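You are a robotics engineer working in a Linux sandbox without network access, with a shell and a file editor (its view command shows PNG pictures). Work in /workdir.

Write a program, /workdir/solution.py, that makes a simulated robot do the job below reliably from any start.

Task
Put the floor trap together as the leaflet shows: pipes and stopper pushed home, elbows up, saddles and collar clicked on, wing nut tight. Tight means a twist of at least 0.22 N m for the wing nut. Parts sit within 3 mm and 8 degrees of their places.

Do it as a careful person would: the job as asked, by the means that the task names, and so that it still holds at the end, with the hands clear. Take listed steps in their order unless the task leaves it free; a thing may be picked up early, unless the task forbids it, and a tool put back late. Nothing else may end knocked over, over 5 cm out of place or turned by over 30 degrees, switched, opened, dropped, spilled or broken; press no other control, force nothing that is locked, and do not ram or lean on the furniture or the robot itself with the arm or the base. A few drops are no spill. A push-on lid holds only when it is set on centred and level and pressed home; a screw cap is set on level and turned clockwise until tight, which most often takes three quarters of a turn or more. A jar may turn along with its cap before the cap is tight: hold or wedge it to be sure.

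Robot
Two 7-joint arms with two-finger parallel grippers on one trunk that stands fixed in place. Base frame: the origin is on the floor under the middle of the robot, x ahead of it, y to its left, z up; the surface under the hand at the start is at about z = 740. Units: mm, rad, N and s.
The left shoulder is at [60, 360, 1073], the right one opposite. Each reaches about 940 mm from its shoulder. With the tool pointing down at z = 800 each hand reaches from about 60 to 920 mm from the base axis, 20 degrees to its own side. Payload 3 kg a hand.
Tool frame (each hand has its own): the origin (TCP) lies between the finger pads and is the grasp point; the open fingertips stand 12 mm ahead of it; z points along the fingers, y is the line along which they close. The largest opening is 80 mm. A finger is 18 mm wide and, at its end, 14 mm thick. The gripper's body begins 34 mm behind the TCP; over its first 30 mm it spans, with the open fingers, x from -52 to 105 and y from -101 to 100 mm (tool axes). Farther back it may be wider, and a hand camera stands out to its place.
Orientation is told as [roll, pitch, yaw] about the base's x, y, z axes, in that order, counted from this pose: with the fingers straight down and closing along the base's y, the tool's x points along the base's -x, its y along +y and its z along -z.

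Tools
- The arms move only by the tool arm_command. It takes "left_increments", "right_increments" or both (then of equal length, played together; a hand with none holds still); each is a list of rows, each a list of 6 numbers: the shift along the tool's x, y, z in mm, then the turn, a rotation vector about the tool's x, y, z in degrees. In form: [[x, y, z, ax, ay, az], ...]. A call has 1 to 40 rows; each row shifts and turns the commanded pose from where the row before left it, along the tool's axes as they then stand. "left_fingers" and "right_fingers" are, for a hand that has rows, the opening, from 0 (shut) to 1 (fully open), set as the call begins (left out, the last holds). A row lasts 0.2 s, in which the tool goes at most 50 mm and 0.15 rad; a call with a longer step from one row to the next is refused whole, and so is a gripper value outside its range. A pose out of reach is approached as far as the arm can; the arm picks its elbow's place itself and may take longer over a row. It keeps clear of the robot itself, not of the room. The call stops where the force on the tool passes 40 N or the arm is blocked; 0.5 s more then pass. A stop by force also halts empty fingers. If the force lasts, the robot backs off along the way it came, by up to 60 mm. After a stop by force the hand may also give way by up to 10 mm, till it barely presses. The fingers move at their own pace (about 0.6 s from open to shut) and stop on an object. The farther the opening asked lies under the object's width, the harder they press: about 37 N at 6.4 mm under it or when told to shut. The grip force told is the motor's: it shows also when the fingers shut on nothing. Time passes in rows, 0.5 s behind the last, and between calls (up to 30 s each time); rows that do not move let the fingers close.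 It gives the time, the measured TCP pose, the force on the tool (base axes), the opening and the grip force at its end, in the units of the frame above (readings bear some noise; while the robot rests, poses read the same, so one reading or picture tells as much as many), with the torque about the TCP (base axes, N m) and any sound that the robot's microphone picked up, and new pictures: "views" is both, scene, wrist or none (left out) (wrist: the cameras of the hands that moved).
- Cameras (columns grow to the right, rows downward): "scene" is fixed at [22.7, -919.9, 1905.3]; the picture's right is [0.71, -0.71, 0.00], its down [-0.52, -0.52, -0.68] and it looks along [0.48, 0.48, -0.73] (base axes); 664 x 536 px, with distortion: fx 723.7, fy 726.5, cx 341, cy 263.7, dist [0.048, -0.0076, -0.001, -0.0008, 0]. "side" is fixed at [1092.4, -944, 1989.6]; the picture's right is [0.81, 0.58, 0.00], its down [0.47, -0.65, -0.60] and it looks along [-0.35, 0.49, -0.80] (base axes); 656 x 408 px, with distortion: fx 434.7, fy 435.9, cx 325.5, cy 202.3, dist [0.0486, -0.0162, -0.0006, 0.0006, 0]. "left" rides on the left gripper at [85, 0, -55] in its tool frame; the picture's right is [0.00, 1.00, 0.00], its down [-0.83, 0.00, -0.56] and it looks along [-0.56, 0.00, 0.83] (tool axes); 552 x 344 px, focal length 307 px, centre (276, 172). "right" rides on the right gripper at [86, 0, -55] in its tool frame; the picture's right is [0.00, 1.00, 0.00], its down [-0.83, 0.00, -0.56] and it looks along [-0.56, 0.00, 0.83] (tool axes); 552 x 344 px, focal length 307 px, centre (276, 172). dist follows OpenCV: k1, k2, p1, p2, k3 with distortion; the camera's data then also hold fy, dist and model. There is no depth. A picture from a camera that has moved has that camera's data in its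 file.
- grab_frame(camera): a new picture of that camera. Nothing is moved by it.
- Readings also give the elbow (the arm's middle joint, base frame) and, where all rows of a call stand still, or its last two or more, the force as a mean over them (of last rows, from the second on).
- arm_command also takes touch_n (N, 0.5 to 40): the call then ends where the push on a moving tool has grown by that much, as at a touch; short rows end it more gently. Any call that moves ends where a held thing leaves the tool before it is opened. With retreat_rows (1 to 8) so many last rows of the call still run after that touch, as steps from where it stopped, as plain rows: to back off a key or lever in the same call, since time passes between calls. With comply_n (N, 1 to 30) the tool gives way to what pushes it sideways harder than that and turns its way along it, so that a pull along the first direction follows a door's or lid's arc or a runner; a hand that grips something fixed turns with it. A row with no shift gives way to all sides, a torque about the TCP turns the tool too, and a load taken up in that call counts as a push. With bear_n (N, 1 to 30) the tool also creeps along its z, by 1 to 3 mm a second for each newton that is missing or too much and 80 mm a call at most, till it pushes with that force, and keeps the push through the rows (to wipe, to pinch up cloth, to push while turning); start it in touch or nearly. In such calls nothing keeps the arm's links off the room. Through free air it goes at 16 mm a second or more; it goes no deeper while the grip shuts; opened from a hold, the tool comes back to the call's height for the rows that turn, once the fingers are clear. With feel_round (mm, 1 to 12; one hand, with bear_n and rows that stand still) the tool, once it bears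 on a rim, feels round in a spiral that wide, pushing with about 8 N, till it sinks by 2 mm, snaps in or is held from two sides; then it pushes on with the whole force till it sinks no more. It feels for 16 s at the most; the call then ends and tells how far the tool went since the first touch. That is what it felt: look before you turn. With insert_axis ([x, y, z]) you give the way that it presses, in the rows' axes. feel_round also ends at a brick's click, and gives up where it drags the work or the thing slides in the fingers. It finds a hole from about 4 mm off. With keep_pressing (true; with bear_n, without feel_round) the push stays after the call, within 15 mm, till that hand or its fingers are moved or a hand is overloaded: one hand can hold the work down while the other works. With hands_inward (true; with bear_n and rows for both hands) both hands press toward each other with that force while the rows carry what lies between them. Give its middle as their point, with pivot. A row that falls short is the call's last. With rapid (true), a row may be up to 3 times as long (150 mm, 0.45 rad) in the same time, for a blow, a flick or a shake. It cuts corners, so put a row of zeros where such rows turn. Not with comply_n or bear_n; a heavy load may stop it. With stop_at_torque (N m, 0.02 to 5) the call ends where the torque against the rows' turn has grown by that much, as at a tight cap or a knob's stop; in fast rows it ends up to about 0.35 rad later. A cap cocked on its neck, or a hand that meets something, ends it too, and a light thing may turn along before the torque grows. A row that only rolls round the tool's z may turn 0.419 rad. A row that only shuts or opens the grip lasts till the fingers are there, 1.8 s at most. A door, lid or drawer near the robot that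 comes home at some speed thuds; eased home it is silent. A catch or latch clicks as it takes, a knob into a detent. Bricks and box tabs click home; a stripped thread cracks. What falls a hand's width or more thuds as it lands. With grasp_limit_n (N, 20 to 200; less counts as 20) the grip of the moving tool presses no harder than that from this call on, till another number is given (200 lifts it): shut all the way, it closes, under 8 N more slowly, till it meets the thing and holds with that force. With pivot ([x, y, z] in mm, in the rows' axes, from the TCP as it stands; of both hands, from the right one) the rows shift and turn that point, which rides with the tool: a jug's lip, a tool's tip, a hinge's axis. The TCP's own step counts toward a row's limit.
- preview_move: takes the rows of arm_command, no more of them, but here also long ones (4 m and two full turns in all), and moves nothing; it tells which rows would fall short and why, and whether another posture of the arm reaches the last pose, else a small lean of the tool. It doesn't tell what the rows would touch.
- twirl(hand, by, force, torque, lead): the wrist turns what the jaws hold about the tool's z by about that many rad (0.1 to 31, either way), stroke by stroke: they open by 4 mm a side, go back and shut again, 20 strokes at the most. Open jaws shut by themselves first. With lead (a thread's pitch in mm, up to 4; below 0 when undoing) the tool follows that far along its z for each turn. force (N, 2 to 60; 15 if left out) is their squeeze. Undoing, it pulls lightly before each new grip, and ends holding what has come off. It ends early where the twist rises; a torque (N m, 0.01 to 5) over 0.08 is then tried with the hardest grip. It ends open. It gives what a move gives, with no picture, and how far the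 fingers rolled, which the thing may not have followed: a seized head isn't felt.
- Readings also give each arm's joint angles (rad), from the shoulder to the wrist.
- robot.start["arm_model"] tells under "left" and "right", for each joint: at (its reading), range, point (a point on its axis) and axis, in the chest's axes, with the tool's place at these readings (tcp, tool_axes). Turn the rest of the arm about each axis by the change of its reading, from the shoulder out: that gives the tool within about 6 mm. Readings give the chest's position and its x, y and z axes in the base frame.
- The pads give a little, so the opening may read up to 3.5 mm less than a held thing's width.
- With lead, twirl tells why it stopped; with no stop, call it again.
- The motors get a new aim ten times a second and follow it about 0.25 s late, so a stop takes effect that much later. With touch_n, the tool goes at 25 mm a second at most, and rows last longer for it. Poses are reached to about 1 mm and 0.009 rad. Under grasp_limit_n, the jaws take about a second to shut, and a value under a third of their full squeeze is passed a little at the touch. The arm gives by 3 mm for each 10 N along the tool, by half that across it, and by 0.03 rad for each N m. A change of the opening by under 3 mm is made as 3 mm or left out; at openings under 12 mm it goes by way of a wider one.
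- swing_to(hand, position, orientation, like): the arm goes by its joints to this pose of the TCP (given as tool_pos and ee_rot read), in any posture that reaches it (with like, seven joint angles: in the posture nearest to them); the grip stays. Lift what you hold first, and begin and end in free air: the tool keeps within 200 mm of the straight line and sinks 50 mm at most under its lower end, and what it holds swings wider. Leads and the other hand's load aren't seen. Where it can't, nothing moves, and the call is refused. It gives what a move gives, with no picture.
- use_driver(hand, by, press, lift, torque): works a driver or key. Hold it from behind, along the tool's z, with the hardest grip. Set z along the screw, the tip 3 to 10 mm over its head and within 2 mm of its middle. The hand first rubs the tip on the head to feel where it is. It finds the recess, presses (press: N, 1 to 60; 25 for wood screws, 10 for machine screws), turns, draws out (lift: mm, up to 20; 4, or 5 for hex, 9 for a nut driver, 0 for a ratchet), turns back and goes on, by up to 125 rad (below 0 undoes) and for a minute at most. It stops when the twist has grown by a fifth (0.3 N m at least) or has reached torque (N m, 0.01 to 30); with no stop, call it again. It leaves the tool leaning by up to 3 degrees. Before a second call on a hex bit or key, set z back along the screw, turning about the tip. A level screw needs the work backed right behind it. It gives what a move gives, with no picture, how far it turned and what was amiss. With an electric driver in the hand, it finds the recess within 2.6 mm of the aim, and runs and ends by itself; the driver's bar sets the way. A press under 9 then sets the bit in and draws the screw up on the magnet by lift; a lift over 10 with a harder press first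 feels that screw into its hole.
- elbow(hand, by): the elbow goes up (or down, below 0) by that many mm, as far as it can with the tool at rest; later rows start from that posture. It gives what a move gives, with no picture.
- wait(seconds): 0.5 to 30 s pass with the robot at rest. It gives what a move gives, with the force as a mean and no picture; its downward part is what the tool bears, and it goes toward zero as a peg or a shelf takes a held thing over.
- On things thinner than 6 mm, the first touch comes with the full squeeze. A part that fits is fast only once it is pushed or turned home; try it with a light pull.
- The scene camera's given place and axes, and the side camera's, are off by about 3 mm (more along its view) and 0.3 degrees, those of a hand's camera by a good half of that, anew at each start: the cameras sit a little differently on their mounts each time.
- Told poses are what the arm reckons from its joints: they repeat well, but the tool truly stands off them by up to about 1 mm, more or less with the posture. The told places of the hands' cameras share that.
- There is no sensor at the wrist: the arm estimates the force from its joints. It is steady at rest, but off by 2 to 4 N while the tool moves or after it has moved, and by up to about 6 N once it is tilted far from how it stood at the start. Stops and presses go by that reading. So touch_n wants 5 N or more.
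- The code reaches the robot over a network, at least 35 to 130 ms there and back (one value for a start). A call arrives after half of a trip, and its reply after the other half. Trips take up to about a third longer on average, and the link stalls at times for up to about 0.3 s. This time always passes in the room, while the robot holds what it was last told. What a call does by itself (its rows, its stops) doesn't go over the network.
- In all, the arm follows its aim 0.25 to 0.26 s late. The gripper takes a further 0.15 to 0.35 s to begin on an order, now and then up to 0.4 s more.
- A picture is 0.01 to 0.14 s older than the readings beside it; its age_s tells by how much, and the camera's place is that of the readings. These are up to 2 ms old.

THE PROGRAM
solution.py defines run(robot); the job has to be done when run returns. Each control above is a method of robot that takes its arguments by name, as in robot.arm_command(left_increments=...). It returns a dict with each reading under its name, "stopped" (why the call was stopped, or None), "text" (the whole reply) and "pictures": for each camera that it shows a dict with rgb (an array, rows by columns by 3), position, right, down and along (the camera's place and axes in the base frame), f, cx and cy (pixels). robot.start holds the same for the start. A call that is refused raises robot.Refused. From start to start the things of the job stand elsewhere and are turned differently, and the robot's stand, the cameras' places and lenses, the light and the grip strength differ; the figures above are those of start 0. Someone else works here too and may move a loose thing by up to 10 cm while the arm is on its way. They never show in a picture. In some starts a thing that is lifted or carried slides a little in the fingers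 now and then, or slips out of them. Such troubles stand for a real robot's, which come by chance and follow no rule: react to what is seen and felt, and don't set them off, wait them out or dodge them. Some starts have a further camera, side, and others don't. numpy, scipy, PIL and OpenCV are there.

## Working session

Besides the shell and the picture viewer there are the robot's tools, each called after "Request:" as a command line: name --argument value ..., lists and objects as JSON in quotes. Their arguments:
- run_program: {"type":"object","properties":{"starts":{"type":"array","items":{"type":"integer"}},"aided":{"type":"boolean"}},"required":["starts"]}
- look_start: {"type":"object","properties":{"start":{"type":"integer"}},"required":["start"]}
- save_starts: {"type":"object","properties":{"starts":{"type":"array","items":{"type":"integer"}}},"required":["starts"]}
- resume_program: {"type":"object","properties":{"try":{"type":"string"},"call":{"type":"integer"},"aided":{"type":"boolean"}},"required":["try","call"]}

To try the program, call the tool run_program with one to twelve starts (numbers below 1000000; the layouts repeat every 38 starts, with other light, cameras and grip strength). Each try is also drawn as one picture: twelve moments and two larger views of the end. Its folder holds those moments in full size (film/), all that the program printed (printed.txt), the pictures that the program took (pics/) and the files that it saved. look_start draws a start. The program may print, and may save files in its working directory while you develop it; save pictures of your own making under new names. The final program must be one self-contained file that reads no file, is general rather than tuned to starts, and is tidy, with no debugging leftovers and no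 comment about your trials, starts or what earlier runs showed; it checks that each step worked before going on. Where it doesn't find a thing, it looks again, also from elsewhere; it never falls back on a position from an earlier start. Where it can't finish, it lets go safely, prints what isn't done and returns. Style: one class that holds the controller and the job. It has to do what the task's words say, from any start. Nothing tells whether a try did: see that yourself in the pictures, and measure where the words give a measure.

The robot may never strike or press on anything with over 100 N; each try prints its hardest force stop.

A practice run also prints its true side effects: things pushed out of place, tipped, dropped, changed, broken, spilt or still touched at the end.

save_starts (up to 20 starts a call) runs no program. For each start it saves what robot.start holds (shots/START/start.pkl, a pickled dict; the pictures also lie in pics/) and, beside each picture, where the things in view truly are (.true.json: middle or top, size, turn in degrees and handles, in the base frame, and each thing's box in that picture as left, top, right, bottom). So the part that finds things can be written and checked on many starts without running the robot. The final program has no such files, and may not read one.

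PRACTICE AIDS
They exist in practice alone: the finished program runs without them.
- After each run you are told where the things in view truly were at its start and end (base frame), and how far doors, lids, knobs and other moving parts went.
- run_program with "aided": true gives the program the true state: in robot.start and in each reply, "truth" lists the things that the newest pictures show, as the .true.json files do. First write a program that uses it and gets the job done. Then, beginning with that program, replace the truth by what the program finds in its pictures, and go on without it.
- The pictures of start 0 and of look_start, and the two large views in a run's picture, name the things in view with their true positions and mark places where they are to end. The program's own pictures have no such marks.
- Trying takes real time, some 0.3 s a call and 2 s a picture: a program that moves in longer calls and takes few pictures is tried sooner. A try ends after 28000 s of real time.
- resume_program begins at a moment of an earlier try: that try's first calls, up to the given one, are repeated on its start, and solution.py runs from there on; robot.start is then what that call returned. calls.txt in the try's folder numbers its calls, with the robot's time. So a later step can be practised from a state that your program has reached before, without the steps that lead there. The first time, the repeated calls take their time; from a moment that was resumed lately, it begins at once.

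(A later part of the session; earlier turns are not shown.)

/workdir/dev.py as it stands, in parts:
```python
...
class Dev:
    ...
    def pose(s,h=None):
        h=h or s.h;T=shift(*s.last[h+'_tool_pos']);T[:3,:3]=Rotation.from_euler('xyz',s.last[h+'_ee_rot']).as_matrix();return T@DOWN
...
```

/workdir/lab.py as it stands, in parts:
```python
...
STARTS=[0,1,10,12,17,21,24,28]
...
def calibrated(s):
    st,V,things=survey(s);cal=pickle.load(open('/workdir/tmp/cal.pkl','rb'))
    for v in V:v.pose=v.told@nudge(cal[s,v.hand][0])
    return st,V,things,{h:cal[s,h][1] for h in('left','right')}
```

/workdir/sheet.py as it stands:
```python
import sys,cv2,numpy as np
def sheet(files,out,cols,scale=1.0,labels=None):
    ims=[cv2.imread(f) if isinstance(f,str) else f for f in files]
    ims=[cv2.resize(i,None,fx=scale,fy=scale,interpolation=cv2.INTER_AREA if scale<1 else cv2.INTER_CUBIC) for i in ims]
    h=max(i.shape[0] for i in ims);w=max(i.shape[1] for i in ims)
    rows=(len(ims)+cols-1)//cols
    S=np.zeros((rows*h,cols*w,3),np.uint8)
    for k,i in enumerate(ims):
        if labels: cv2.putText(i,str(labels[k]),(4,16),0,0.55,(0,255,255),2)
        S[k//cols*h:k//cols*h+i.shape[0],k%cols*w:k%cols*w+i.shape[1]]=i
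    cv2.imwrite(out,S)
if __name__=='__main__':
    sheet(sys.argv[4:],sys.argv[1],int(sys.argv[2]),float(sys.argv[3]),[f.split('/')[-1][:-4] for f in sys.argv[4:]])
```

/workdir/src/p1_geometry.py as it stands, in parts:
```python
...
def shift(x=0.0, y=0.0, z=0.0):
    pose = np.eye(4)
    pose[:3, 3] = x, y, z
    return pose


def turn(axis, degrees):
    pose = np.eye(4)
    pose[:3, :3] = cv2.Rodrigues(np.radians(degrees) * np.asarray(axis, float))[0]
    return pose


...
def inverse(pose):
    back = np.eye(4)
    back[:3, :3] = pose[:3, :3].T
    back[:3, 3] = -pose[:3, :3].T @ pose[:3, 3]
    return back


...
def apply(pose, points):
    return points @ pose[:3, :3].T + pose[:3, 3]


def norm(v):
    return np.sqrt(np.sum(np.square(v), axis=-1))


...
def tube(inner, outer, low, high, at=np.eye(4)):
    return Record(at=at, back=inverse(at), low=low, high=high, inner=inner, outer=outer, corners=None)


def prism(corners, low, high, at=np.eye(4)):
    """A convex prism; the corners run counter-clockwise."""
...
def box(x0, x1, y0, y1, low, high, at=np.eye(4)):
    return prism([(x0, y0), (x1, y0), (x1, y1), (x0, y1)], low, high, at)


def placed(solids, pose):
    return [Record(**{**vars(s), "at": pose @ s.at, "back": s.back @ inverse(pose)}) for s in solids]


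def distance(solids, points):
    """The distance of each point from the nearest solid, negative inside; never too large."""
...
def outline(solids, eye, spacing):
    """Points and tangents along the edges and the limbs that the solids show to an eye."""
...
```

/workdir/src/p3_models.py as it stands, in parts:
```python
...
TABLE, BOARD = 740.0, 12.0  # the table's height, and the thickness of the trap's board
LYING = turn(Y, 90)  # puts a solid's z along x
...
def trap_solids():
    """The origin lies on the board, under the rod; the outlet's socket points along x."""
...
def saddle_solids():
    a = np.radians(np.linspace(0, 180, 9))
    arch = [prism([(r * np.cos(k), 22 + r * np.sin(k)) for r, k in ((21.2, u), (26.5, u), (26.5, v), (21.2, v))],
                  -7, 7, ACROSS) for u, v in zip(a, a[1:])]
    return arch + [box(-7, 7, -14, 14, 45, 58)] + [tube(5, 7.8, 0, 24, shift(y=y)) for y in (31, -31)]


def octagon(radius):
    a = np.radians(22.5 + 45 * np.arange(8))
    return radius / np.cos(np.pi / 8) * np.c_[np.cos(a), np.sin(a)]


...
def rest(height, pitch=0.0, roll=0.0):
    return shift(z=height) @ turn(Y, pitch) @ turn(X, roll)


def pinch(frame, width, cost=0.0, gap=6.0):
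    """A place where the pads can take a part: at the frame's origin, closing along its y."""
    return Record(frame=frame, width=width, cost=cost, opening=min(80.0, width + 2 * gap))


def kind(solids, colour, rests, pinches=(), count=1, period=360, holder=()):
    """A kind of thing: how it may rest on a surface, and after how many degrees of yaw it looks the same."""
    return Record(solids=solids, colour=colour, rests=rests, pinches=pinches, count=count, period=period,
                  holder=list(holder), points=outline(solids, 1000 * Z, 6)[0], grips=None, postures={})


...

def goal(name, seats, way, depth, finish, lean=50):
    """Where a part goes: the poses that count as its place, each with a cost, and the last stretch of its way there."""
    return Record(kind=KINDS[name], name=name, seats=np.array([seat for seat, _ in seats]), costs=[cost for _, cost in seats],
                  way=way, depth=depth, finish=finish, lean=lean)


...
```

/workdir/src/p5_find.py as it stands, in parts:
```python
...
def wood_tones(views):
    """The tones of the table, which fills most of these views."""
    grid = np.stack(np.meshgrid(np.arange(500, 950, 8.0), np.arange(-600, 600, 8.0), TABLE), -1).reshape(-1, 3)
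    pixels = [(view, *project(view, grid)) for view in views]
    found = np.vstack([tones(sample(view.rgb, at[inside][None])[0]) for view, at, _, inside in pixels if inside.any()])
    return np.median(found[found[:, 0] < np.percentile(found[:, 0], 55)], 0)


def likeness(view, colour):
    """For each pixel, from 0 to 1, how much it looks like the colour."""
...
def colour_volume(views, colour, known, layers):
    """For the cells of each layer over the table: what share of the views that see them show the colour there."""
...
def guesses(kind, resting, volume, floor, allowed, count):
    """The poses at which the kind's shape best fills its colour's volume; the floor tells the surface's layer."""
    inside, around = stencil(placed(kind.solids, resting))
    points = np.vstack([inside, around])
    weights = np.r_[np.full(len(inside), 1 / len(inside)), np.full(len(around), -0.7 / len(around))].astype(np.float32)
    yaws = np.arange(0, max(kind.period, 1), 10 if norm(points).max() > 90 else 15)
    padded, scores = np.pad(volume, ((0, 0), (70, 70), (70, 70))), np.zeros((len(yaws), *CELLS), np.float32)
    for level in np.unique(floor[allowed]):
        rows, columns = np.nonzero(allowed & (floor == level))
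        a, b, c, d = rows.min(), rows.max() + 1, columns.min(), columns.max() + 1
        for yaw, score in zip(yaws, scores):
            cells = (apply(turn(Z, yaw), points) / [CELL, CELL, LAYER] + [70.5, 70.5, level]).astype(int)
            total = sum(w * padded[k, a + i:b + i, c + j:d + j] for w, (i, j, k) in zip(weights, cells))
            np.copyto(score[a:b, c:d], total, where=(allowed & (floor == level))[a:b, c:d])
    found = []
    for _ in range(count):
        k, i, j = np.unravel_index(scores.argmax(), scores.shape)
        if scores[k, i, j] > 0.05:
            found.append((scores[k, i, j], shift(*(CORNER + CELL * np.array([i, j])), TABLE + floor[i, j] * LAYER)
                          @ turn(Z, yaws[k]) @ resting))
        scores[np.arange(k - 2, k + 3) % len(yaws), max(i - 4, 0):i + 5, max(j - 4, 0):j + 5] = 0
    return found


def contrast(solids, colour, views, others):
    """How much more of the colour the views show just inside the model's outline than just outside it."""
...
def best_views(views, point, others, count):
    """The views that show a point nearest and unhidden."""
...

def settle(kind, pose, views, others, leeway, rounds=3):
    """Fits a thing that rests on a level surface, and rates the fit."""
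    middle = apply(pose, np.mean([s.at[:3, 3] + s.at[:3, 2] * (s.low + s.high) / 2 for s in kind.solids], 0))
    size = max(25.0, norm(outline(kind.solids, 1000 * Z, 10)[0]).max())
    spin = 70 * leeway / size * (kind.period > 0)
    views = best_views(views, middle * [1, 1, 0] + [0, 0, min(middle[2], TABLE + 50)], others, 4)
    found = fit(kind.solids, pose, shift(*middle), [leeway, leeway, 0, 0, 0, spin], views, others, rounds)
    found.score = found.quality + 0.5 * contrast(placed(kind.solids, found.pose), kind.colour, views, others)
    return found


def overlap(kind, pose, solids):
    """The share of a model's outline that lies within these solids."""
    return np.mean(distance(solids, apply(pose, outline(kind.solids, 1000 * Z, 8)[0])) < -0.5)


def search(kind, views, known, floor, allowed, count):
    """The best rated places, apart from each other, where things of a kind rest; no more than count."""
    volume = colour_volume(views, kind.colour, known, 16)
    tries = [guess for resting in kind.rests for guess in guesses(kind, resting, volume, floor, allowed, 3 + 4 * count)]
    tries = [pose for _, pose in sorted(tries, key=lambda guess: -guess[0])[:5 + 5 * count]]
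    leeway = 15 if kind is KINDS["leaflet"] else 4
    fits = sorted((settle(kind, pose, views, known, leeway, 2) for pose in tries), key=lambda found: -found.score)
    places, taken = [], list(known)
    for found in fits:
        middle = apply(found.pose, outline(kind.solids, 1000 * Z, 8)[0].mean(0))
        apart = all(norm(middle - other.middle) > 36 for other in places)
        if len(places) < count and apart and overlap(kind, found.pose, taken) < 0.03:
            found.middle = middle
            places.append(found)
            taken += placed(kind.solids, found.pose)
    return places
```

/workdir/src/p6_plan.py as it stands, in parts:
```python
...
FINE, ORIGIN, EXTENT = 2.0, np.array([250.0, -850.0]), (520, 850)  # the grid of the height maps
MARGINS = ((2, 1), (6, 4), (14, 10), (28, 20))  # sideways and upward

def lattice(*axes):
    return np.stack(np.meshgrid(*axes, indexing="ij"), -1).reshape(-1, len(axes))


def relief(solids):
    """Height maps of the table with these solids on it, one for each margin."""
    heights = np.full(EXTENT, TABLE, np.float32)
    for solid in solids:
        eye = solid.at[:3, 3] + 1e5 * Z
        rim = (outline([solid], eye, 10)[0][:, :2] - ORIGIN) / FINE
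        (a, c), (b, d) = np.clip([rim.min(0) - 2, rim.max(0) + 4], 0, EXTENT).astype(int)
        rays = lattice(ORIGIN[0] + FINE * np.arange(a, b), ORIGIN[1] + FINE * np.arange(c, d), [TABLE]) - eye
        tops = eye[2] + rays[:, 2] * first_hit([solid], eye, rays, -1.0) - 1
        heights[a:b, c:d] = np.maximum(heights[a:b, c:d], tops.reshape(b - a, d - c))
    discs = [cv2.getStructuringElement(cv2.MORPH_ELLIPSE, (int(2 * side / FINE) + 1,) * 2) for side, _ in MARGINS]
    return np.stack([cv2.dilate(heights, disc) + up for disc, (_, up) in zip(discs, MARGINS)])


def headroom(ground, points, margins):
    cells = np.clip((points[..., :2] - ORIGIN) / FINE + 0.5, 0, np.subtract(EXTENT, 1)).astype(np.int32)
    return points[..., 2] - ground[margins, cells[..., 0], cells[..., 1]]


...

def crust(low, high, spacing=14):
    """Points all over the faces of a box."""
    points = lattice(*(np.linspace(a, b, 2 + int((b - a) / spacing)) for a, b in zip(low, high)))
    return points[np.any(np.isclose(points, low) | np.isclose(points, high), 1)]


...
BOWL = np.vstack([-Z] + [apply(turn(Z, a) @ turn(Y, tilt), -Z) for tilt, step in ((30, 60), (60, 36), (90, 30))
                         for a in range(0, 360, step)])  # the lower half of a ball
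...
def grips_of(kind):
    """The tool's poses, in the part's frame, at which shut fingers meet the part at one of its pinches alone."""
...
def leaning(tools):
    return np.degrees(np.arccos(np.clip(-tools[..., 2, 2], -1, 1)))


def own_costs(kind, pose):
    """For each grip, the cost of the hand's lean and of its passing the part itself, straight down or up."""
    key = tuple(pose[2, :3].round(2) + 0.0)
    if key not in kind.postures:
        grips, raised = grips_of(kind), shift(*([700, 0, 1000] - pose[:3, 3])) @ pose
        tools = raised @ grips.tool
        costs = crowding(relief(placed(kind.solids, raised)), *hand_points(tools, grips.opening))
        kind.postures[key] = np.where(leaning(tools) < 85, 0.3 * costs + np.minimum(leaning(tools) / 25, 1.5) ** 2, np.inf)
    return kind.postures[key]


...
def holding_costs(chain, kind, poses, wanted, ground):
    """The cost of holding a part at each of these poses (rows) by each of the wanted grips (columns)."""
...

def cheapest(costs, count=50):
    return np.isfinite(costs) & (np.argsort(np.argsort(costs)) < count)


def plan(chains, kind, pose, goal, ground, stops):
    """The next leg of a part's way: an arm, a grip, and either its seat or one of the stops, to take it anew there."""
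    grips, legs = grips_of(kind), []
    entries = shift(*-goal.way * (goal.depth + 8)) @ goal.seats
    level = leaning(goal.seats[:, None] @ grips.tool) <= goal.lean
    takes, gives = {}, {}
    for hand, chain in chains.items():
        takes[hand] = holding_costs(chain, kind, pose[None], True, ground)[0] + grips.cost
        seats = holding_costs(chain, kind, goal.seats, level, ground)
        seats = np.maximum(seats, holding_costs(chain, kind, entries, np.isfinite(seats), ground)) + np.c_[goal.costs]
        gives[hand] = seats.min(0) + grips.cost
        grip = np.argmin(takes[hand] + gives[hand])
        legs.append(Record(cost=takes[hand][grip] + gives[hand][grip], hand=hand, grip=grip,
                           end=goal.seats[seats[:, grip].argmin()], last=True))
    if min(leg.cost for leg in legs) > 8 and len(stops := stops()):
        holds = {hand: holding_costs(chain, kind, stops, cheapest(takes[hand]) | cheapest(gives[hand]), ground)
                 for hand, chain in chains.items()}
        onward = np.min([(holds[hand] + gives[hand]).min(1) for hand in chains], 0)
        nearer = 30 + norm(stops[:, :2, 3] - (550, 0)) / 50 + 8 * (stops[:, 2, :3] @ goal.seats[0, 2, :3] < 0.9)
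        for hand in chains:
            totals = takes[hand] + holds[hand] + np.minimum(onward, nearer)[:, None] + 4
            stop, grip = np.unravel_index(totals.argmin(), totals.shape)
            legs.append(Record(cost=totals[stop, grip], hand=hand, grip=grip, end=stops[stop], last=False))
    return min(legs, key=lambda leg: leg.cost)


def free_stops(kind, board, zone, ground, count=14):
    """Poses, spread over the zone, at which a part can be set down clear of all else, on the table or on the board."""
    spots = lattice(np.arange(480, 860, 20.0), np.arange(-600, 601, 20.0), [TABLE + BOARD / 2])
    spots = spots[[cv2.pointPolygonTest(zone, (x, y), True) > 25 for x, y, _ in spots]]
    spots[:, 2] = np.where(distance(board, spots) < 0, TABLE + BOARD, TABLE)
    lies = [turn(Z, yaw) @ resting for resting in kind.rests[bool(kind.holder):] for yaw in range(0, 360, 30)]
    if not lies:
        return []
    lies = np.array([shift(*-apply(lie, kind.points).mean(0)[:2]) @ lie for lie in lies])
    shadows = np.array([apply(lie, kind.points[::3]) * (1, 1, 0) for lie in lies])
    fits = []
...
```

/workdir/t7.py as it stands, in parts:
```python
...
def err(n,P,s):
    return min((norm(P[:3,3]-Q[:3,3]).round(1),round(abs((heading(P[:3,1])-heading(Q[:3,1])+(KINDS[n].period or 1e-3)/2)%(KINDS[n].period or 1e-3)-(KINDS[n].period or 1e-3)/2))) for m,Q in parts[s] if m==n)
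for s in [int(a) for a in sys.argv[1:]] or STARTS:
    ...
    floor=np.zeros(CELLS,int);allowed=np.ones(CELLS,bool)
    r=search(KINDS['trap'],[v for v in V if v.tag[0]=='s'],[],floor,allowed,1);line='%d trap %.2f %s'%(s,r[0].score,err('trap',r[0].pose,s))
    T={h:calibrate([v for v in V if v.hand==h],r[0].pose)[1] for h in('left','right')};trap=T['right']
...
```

```bash
cd /workdir && python3 - <<'E'
s=open('src/p3_models.py').read()
a=s.index('def kind(');b=s.index('def goal(')
new='''def kind(solids, colour, rests, pinches=(), count=1, yaws=range(0, 360, 15), holder=()):
    """A kind of thing: how it may rest on a surface (first in its holder, if any), and the yaws that look different."""
    return Record(solids=solids, colour=colour, rests=rests, pinches=pinches, count=count, yaws=np.array(yaws),
                  holder=list(holder), points=outline(solids, 1000 * Z, 6)[0], grips=None, postures={})


WING = [(7, 3.2), (17.2, 5.5), (21.7, 17.9), (14.2, 21.1), (7, 11.4)]
KINDS = {
    "trap": kind(trap_solids(), "brown", [rest(BOARD)], yaws=range(0, 360, 10)),
    "leaflet": kind([box(0, 3, -210, 210, 0, 297)], "pale", [rest(1, 26.8)], yaws=range(-60, 61, 5),
                    holder=[box(-8, 8, -216, 216, 0, 303, rest(1, 26.8))]),
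    "lid": kind(
        [tube(4.4, 50, 0, 7), tube(4.4, 58, 7, 11), tube(4.4, 16, 11, 25)], "pale", [rest(0)],
        [pinch(turn(Z, a) @ shift(z=z), 32, (z - 21) / 5, 9) for a in range(0, 180, 30) for z in (21, 23.5)], yaws=[0]),
    "branch": kind(
        [tube(16.8, 20, -97.5, -31.5, LYING), tube(0, 23.5, -31.5, 0, LYING), tube(21.7, 23.5, -17, 52),
         box(-17, 17, -17, 17, -25, -21)], "pale", [rest(25, -3.3)],
        [pinch(shift(z=z) @ turn(Z, a), 47, (z - 19) / 12 + abs(a) / 30) for z in (19, 31, 43) for a in (0, 30, -30, 90)]
        + [pinch(shift(-52), 40, 1.0)], count=3, yaws=range(0, 360, 10)),
    "outlet": kind(
        [tube(21.8, 25, -50, 26, LYING), tube(25.1, 28.5, 26, 50, LYING)], "pale", [rest(31.3, -1.7), rest(27.3, -2.6)],
        [pinch(shift(x) @ turn(X, roll), width, cost, gap)
         for x, width, cost in ((-34, 50, 1), (-18, 50, 0.4), (-2, 50, 0), (12, 50, 0.2), (38, 57, 0.6))
         for roll, gap in ((0, 6), (15, 11), (-15, 11), (30, 15), (-30, 15))], holder=[box(-48, 32, -33, 33, 0, 14)]),
    "stopper": kind(
        [tube(0, 20, -21.5, -3.4, LYING), prism(octagon(22.7), -3.4, 21.5, LYING)], "pale", [rest(22.7)],
        [pinch(shift(x, 0, z), 45.4, (x - 10) / 15 + z / 10) for x in (10, 13.5, 17) for z in (0, 6)]
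        + [pinch(shift(z=z) @ turn(Z, 90), 43, 1.0) for z in (3, 15)]),
    "collar": kind(
        [tube(55.4, 58.8, 0, 8), tube(51.6, 58.8, 8, 38)], "grey", [rest(0)],
        [pinch(turn(Z, a) @ shift(0, 54, z), 9.6, (z - 31) / 10) for a in range(0, 360, 20) for z in (31, 35)], yaws=[0]),
    "baffle": kind(
        [box(-2, 2, -42, 42, 0, 69.5), box(-2, 2, -16, 16, 69.5, 86)], "blue", [rest(4.2, 2.1)],
        [pinch(shift(z=80.5), 32), pinch(shift(z=82.5), 32, 0.5)], holder=[box(-18, 18, -50, 50, 0, 21)]),
    "bung": kind(
        [tube(0, 20, 0, 14), tube(0, 23.5, 14, 17), box(-15, 15, -6, 6, 17, 33)], "red", [rest(0)],
        [pinch(shift(z=z) @ turn(Z, a), width, (z - 27) / 10 + a / 200) for z in (27, 30.5) for a, width in ((0, 12), (90, 30))],
        count=3, yaws=range(0, 180, 15)),
    "saddle": kind(
        saddle_solids(), "black", [rest(8.3, 91), rest(0)],
        [pinch(shift(x, 0, z), 28, abs(x) / 10 + (z - 53) / 10) for x in (0, 4.5, -4.5) for z in (53, 56)], count=3),
    "nut": kind(
        [tube(4.15, 9, 0, 12)] + [prism(WING, -2, 2, turn(Z, a) @ turn(X, 90)) for a in (0, 180)], "brass", [rest(0)],
        [pinch(shift(z=z), 18, (z - 11) / 3 + (8 - gap) / 4, gap) for z in (11, 13.5) for gap in (8, 4)]
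        + [pinch(shift(z=17) @ turn(Z, 90), 43, 3)], yaws=range(0, 180, 15)),
}


'''
s=s[:a]+new+s[b:]
open('src/p3_models.py','w').write(s)

s=open('src/p5_find.py').read()
s=s.replace("    yaws = np.arange(0, max(kind.period, 1), 10 if norm(points).max() > 90 else 15)\n","    yaws = kind.yaws\n")
a=s.index('def settle(');b=s.index('def overlap(')
s=s[:a]+'''def middle_of(kind, pose):
    return apply(pose, (kind.points.min(0) + kind.points.max(0)) / 2)


def settle(kind, pose, views, others, leeway, rounds=3):
    """Fits a thing that rests on a level surface, and rates the fit."""
    middle = middle_of(kind, pose)
    spin = 140 * leeway / max(50.0, norm(np.ptp(kind.points, axis=0))) * (len(kind.yaws) > 1)
    views = best_views(views, np.minimum(middle, (np.inf, np.inf, TABLE + 50)), others, 4)
    found = fit(kind.solids, pose, shift(*middle), [leeway, leeway, 0, 0, 0, spin], views, others, rounds)
    found.score = found.quality + 0.5 * contrast(placed(kind.solids, found.pose), kind.colour, views, others)
    return found


def refine(kind, pose, views, others, leeway=3):
    """The best of the fits that start from a pose, turned about its middle in steps of 45 degrees."""
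    middle = shift(*middle_of(kind, pose))
    tries = [middle @ turn(Z, yaw) @ inverse(middle) @ pose for yaw in kind.yaws if yaw % 45 == 0]
    best = max((settle(kind, pose, views, others, leeway, 2) for pose in tries), key=lambda found: found.score)
    return settle(kind, best.pose, views, others, 1.5)


'''+s[b:]
a=s.index('def overlap(')
s=s[:a]+'''def overlap(kind, pose, solids):
    """The share of a model's outline that lies within these solids."""
    return np.mean(distance(solids, apply(pose, kind.points)) < -0.5)


def search(kind, views, known, floor, allowed, count):
    """The best rated places, apart from each other, where things of a kind rest; no more than count."""
    volume = colour_volume(views, kind.colour, known, 16)
    tries = [guess for resting in kind.rests for guess in guesses(kind, resting, volume, floor, allowed, 3 + 4 * count)]
    tries = [pose for _, pose in sorted(tries, key=lambda guess: -guess[0])[:5 + 5 * count]]
    leeway = 4 if kind.pinches else 15
    fits = sorted((settle(kind, pose, views, known, leeway, 2) for pose in tries), key=lambda found: -found.score)
    places, taken = [], list(known)
    for found in fits:
        apart = all(norm(middle_of(kind, found.pose) - middle_of(kind, other.pose)) > 36 for other in places)
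        if len(places) < count and apart and overlap(kind, found.pose, taken) < 0.03:
            places.append(refine(kind, found.pose, views, known) if kind.pinches else settle(kind, found.pose, views, known, 6))
            taken += placed(kind.solids, places[-1].pose)
    for view in views:
        view.likeness.clear()
    return places
'''
open('src/p5_find.py','w').write(s)

s=open('src/p6_plan.py').read()
s=s.replace("MARGINS = ((2, 1), (6, 4), (14, 10), (28, 20))","MARGINS = ((2, 1), (4, 3), (12, 8), (26, 18))").replace("rays, -1.0) - 1","rays, -0.5) - 0.5")
s=s.replace("def crust(low, high, spacing=14)","def crust(low, high, spacing=12)").replace("np.minimum(leaning(tools) / 25, 1.5) ** 2","(leaning(tools) / 30) ** 2")
a=s.index('def cheapest(')
s=s[:a]+'''def cheapest(costs, count=50):
    return np.isfinite(costs) & (np.argsort(np.argsort(costs)) < count)


def taking_costs(chains, kind, pose, ground):
    """The cost of taking a part where it rests, for each arm (rows) and grip (columns)."""
    return np.vstack([holding_costs(chain, kind, pose[None], True, ground) for chain in chains]) + grips_of(kind).cost


def seating_costs(chains, goal, ground):
    """The cost of bringing a part home, for each arm, seat and grip."""
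    grips, entries = grips_of(goal.kind), shift(*-goal.way * (goal.depth + 8)) @ goal.seats
    level = leaning(goal.seats[:, None] @ grips.tool) <= goal.lean
    seats = [holding_costs(chain, goal.kind, goal.seats, level, ground) for chain in chains]
    entries = [holding_costs(chain, goal.kind, entries, np.isfinite(costs), ground) for chain, costs in zip(chains, seats)]
    return np.maximum(seats, entries) + np.c_[goal.costs] + grips.cost


def best_leg(takes, gives, ends, last):
    """The cheapest arm, grip and end to bring a part to."""
    totals = takes[:, None] + gives
    arm, end, grip = np.unravel_index(totals.argmin(), totals.shape)
    return Record(cost=totals[arm, end, grip], arm=arm, grip=grip, end=ends[end], last=last)


def detour(chains, kind, takes, gives, stops, ground):
    """The best leg to one of the stops: from where one more leg leads home, or else where the part lies handier."""
    holds = np.array([holding_costs(chain, kind, stops, cheapest(take) | cheapest(give), ground)
                      for chain, take, give in zip(chains, takes, gives)])
    handier = 30 + norm(stops[:, :2, 3] - (550, 0)) / 100 + 12 * (stops[:, 2, :3] @ kind.rests[-1][2, :3] < 0.9)
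    return best_leg(takes, holds + np.c_[np.minimum((holds + gives[:, None]).min((0, 2)), handier)] + 4, stops, False)


def free_stops(kind, board, zone, ground, count=14):
    """Poses, spread over the zone, at which a part can be set down clear of all else, on the table or on the board."""
    lies = [turn(Z, yaw) @ resting for resting in kind.rests[bool(kind.holder):] for yaw in range(0, 360, 30)]
    if not lies:
        return []
    lies = np.array([shift(*-middle_of(kind, lie)[:2]) @ lie for lie in lies])
    shadows = np.array([apply(lie, kind.points[::3]) * (1, 1, 0) for lie in lies])
    spots = lattice(np.arange(480, 860, 20.0), np.arange(-600, 601, 20.0), [TABLE + BOARD / 2])
    spots = spots[[cv2.pointPolygonTest(zone, (x, y), True) > 15 for x, y, _ in spots]]
    edges = np.array([distance([board], (shadows + spot).reshape(-1, 3)).reshape(len(lies), -1) for spot in spots])
    raised = distance([board], spots) < 0
    spots[:, 2] = TABLE + BOARD * raised
    fits = np.where(raised[:, None], edges.max(2) < -3, edges.min(2) > 3)
    fits &= [headroom(ground, shadows + spot, 2).min(1) > -MARGINS[2][1] - 1 for spot in spots]
    around = np.minimum(headroom(ground, spots[:, None] + 70 * BOWL[-12:], 3) + MARGINS[3][1], 0).mean(1)
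    merit, stops = fits.mean(1) + around / 50 - spots[:, 0] / 500, []
    for _ in range(count):
        best = np.argmax(np.where(fits.any(1), merit, -np.inf))
        stops += list(shift(*spots[best]) @ lies[fits[best]])
        fits[norm(spots - spots[best]) < 90] = False
    return np.array(stops)
'''
open('src/p6_plan.py','w').write(s)
s=open('t7.py').read()
s=s.replace("(KINDS[n].period or 1e-3)","per(n)").replace("def err","def per(n): return {1:1e-3,12:180}.get(len(KINDS[n].yaws),360)\ndef err")
s=s.replace("r=search(KINDS['trap'],","t=time.time();r=search(KINDS['trap'],").replace("line='%d trap %.2f %s'%(s,r[0].score,err('trap',r[0].pose,s))","line='%d trap %.2f %s %.0fs'%(s,r[0].score,err('trap',r[0].pose,s),time.time()-t)")
open('t7.py','w').write(s)
E
export OMP_NUM_THREADS=1; (python3 t7.py 0 1 10 12 > tmp/o1 &  python3 t7.py 17 21 24 28 > tmp/o2; wait); cat tmp/o1 tmp/o2
```

```text
0 trap 0.34 (np.float64(0.9), 0) 2s | lea 0.51/0.93 (0.44/0.74 | lid 0.65/1.02 (0.09/0.14 | bra 0.48/0.80 0.46/0.77 0.41/0.70 (0.13/0.25 | out 0.58/0.96 (0.16/0.36 | sto 0.56/0.87 (0.13/0.30 | col 0.51/0.80 (0.13/0.15 | baf 0.45/0.67 (0.15/0.19 | bun 0.52/0.88 0.46/0.77 0.47/0.75 | sad 0.44/0.67 0.43/0.60 0.39/0.59 (0.31/0.58 | nut 0.49/0.84 (0.17/0.25 t 35
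1 trap 0.48 (np.float64(0.6), 0) 2s | lea 0.40/0.46!31.4,1 (0.56/0.87 | lid 0.79/1.21 (0.08/0.13 | bra 0.55/0.83 0.49/0.79 0.52/0.81 (0.12/0.19 | out 0.65/1.06 (0.14/0.26 | sto 0.59/0.95 | col 0.55/0.90 (0.19/0.22 | baf 0.50/0.74 (0.16/0.21 | bun 0.48/0.84 0.52/0.83 0.49/0.79!3.7,0 | sad 0.49/0.74 0.48/0.72 0.47/0.66 (0.27/0.34 | nut 0.50/0.81 (0.20/0.31 t 38
10 trap 0.42 (np.float64(1.2), 0) 2s | lea 0.47/0.74 (0.32/0.47 | lid 0.76/1.15 (0.09/0.13 | bra 0.46/0.76 0.46/0.78!3.5,0 0.43/0.76 (0.14/0.24 | out 0.59/0.98!4.0,0 | sto 0.51/0.89!3.5,1 | col 0.56/0.90 (0.14/0.16 | baf 0.50/0.73 (0.31/0.39 | bun 0.50/0.85 0.48/0.82 0.42/0.76!3.2,6 (0.15/0.20 | sad 0.51/0.78 0.52/0.74 0.44/0.52 (0.16/0.19 | nut 0.51/0.76 (0.14/0.22 t 39
12 trap 0.37 (np.float64(1.8), 0) 2s | lea 0.51/0.84!6.1,0 (0.23/0.34 | lid 0.78/1.21 (0.08/0.14 | bra 0.49/0.80 0.45/0.74 0.42/0.71 (0.15/0.27 | out 0.58/0.99 (0.20/0.35 | sto 0.56/0.93 | col 0.43/0.75 (0.08/0.10 | baf 0.43/0.69 (0.17/0.22 | bun 0.51/0.86 0.47/0.76 0.42/0.76 | sad 0.51/0.82 0.45/0.73 0.43/0.65 (0.32/0.48 | nut 0.52/0.80 (0.10/0.19 t 36
17 trap 0.41 (np.float64(1.9), 0) 2s | lea 0.66/1.14 (0.46/0.59 | lid 0.54/0.87 (0.15/0.14 | bra 0.54/0.87 0.50/0.84 0.49/0.82 (0.15/0.26 | out 0.65/1.07 (0.18/0.31 | sto 0.56/0.87 (0.11/0.22 | col 0.46/0.74 (0.14/0.14 | baf 0.40/0.64 (0.19/0.26 | bun 0.54/0.89 0.54/0.90 0.43/0.73 (0.16/0.21 | sad 0.40/0.66 0.45/0.67!1025.5,98 0.38/0.63 (0.35/0.59 | nut 0.34/0.61 (0.15/0.19 t 37
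21 trap 0.34 (np.float64(5.1), 1) 2s | lea 0.32/0.74 (0.36/0.50 | lid 0.68/1.02 (0.10/0.14 | bra 0.46/0.77!3.6,0 0.47/0.77 0.44/0.75!3.8,0 (0.11/0.22 | out 0.57/0.95!3.7,0 (0.11/0.19 | sto 0.56/0.94 | col 0.48/0.77 (0.17/0.23 | baf 0.40/0.64 (0.12/0.16 | bun 0.53/0.89 0.51/0.87 0.36/0.66!3.0,23 | sad 0.37/0.62 0.36/0.61 0.34/0.56 (0.32/0.46 | nut 0.38/0.60 (0.17/0.19 t 36
24 trap 0.51 (np.float64(0.3), 0) 2s | lea 0.68/1.14 (0.37/0.46 | lid 0.71/1.12 (0.07/0.11 | bra 0.55/0.88 0.52/0.82 0.49/0.80 (0.15/0.28 | out 0.64/1.03 (0.17/0.29 | sto 0.54/0.90 (0.15/0.29 | col 0.57/0.91 (0.15/0.22 | baf 0.55/0.84 (0.24/0.32 | bun 0.48/0.83!1.8,3 0.48/0.80 0.48/0.77 | sad 0.50/0.79 0.54/0.78 0.48/0.75 (0.40/0.67 | nut 0.59/0.91 (0.18/0.26 t 39
28 trap 0.46 (np.float64(1.5), 0) 2s | lea 0.48/0.86!17.3,1 (0.46/0.71 | lid 0.69/1.09 (0.09/0.15 | bra 0.40/0.68 0.39/0.67 0.34/0.64 (0.11/0.21 | out 0.49/0.87 | sto 0.40/0.70 (0.14/0.31 | col 0.58/0.83 (0.11/0.15 | baf 0.49/0.72 (0.17/0.22 | bun 0.48/0.82 0.48/0.82!0.9,3 0.40/0.72 | sad 0.54/0.79 0.52/0.76 0.49/0.69 (0.38/0.51 | nut 0.52/0.84 (0.22/0.33 t 35
```

```bash
cd /workdir && cat > t11.py <<'E'
from lab import *
COLOURS['wood']=((-0.2,0.13),(-0.05,0.045),(-9,9))
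ims=[]
for s in STARTS:
    st,V,things,traps=calibrated(s)
    for h in('left','right'):
        w=wood_tones([v for v in V if v.hand==h and v.tag[0]=='s'])
        for v in V:
            if v.hand==h:v.wood=w
    a=np.maximum(colour_volume(V,'wood',[],1)[0],0*colour_volume(V,'brown',[],1)[0]);b=colour_volume(V,'black',[],2)[1]
    ims.append((np.dstack([b,a,0*a])[::-1,::-1]*255).astype(np.uint8).copy())
sheet(ims,'tmp/a.png',2,2,STARTS)
E
export OMP_NUM_THREADS=1; python3 t11.py
```

```text
(no output)
```

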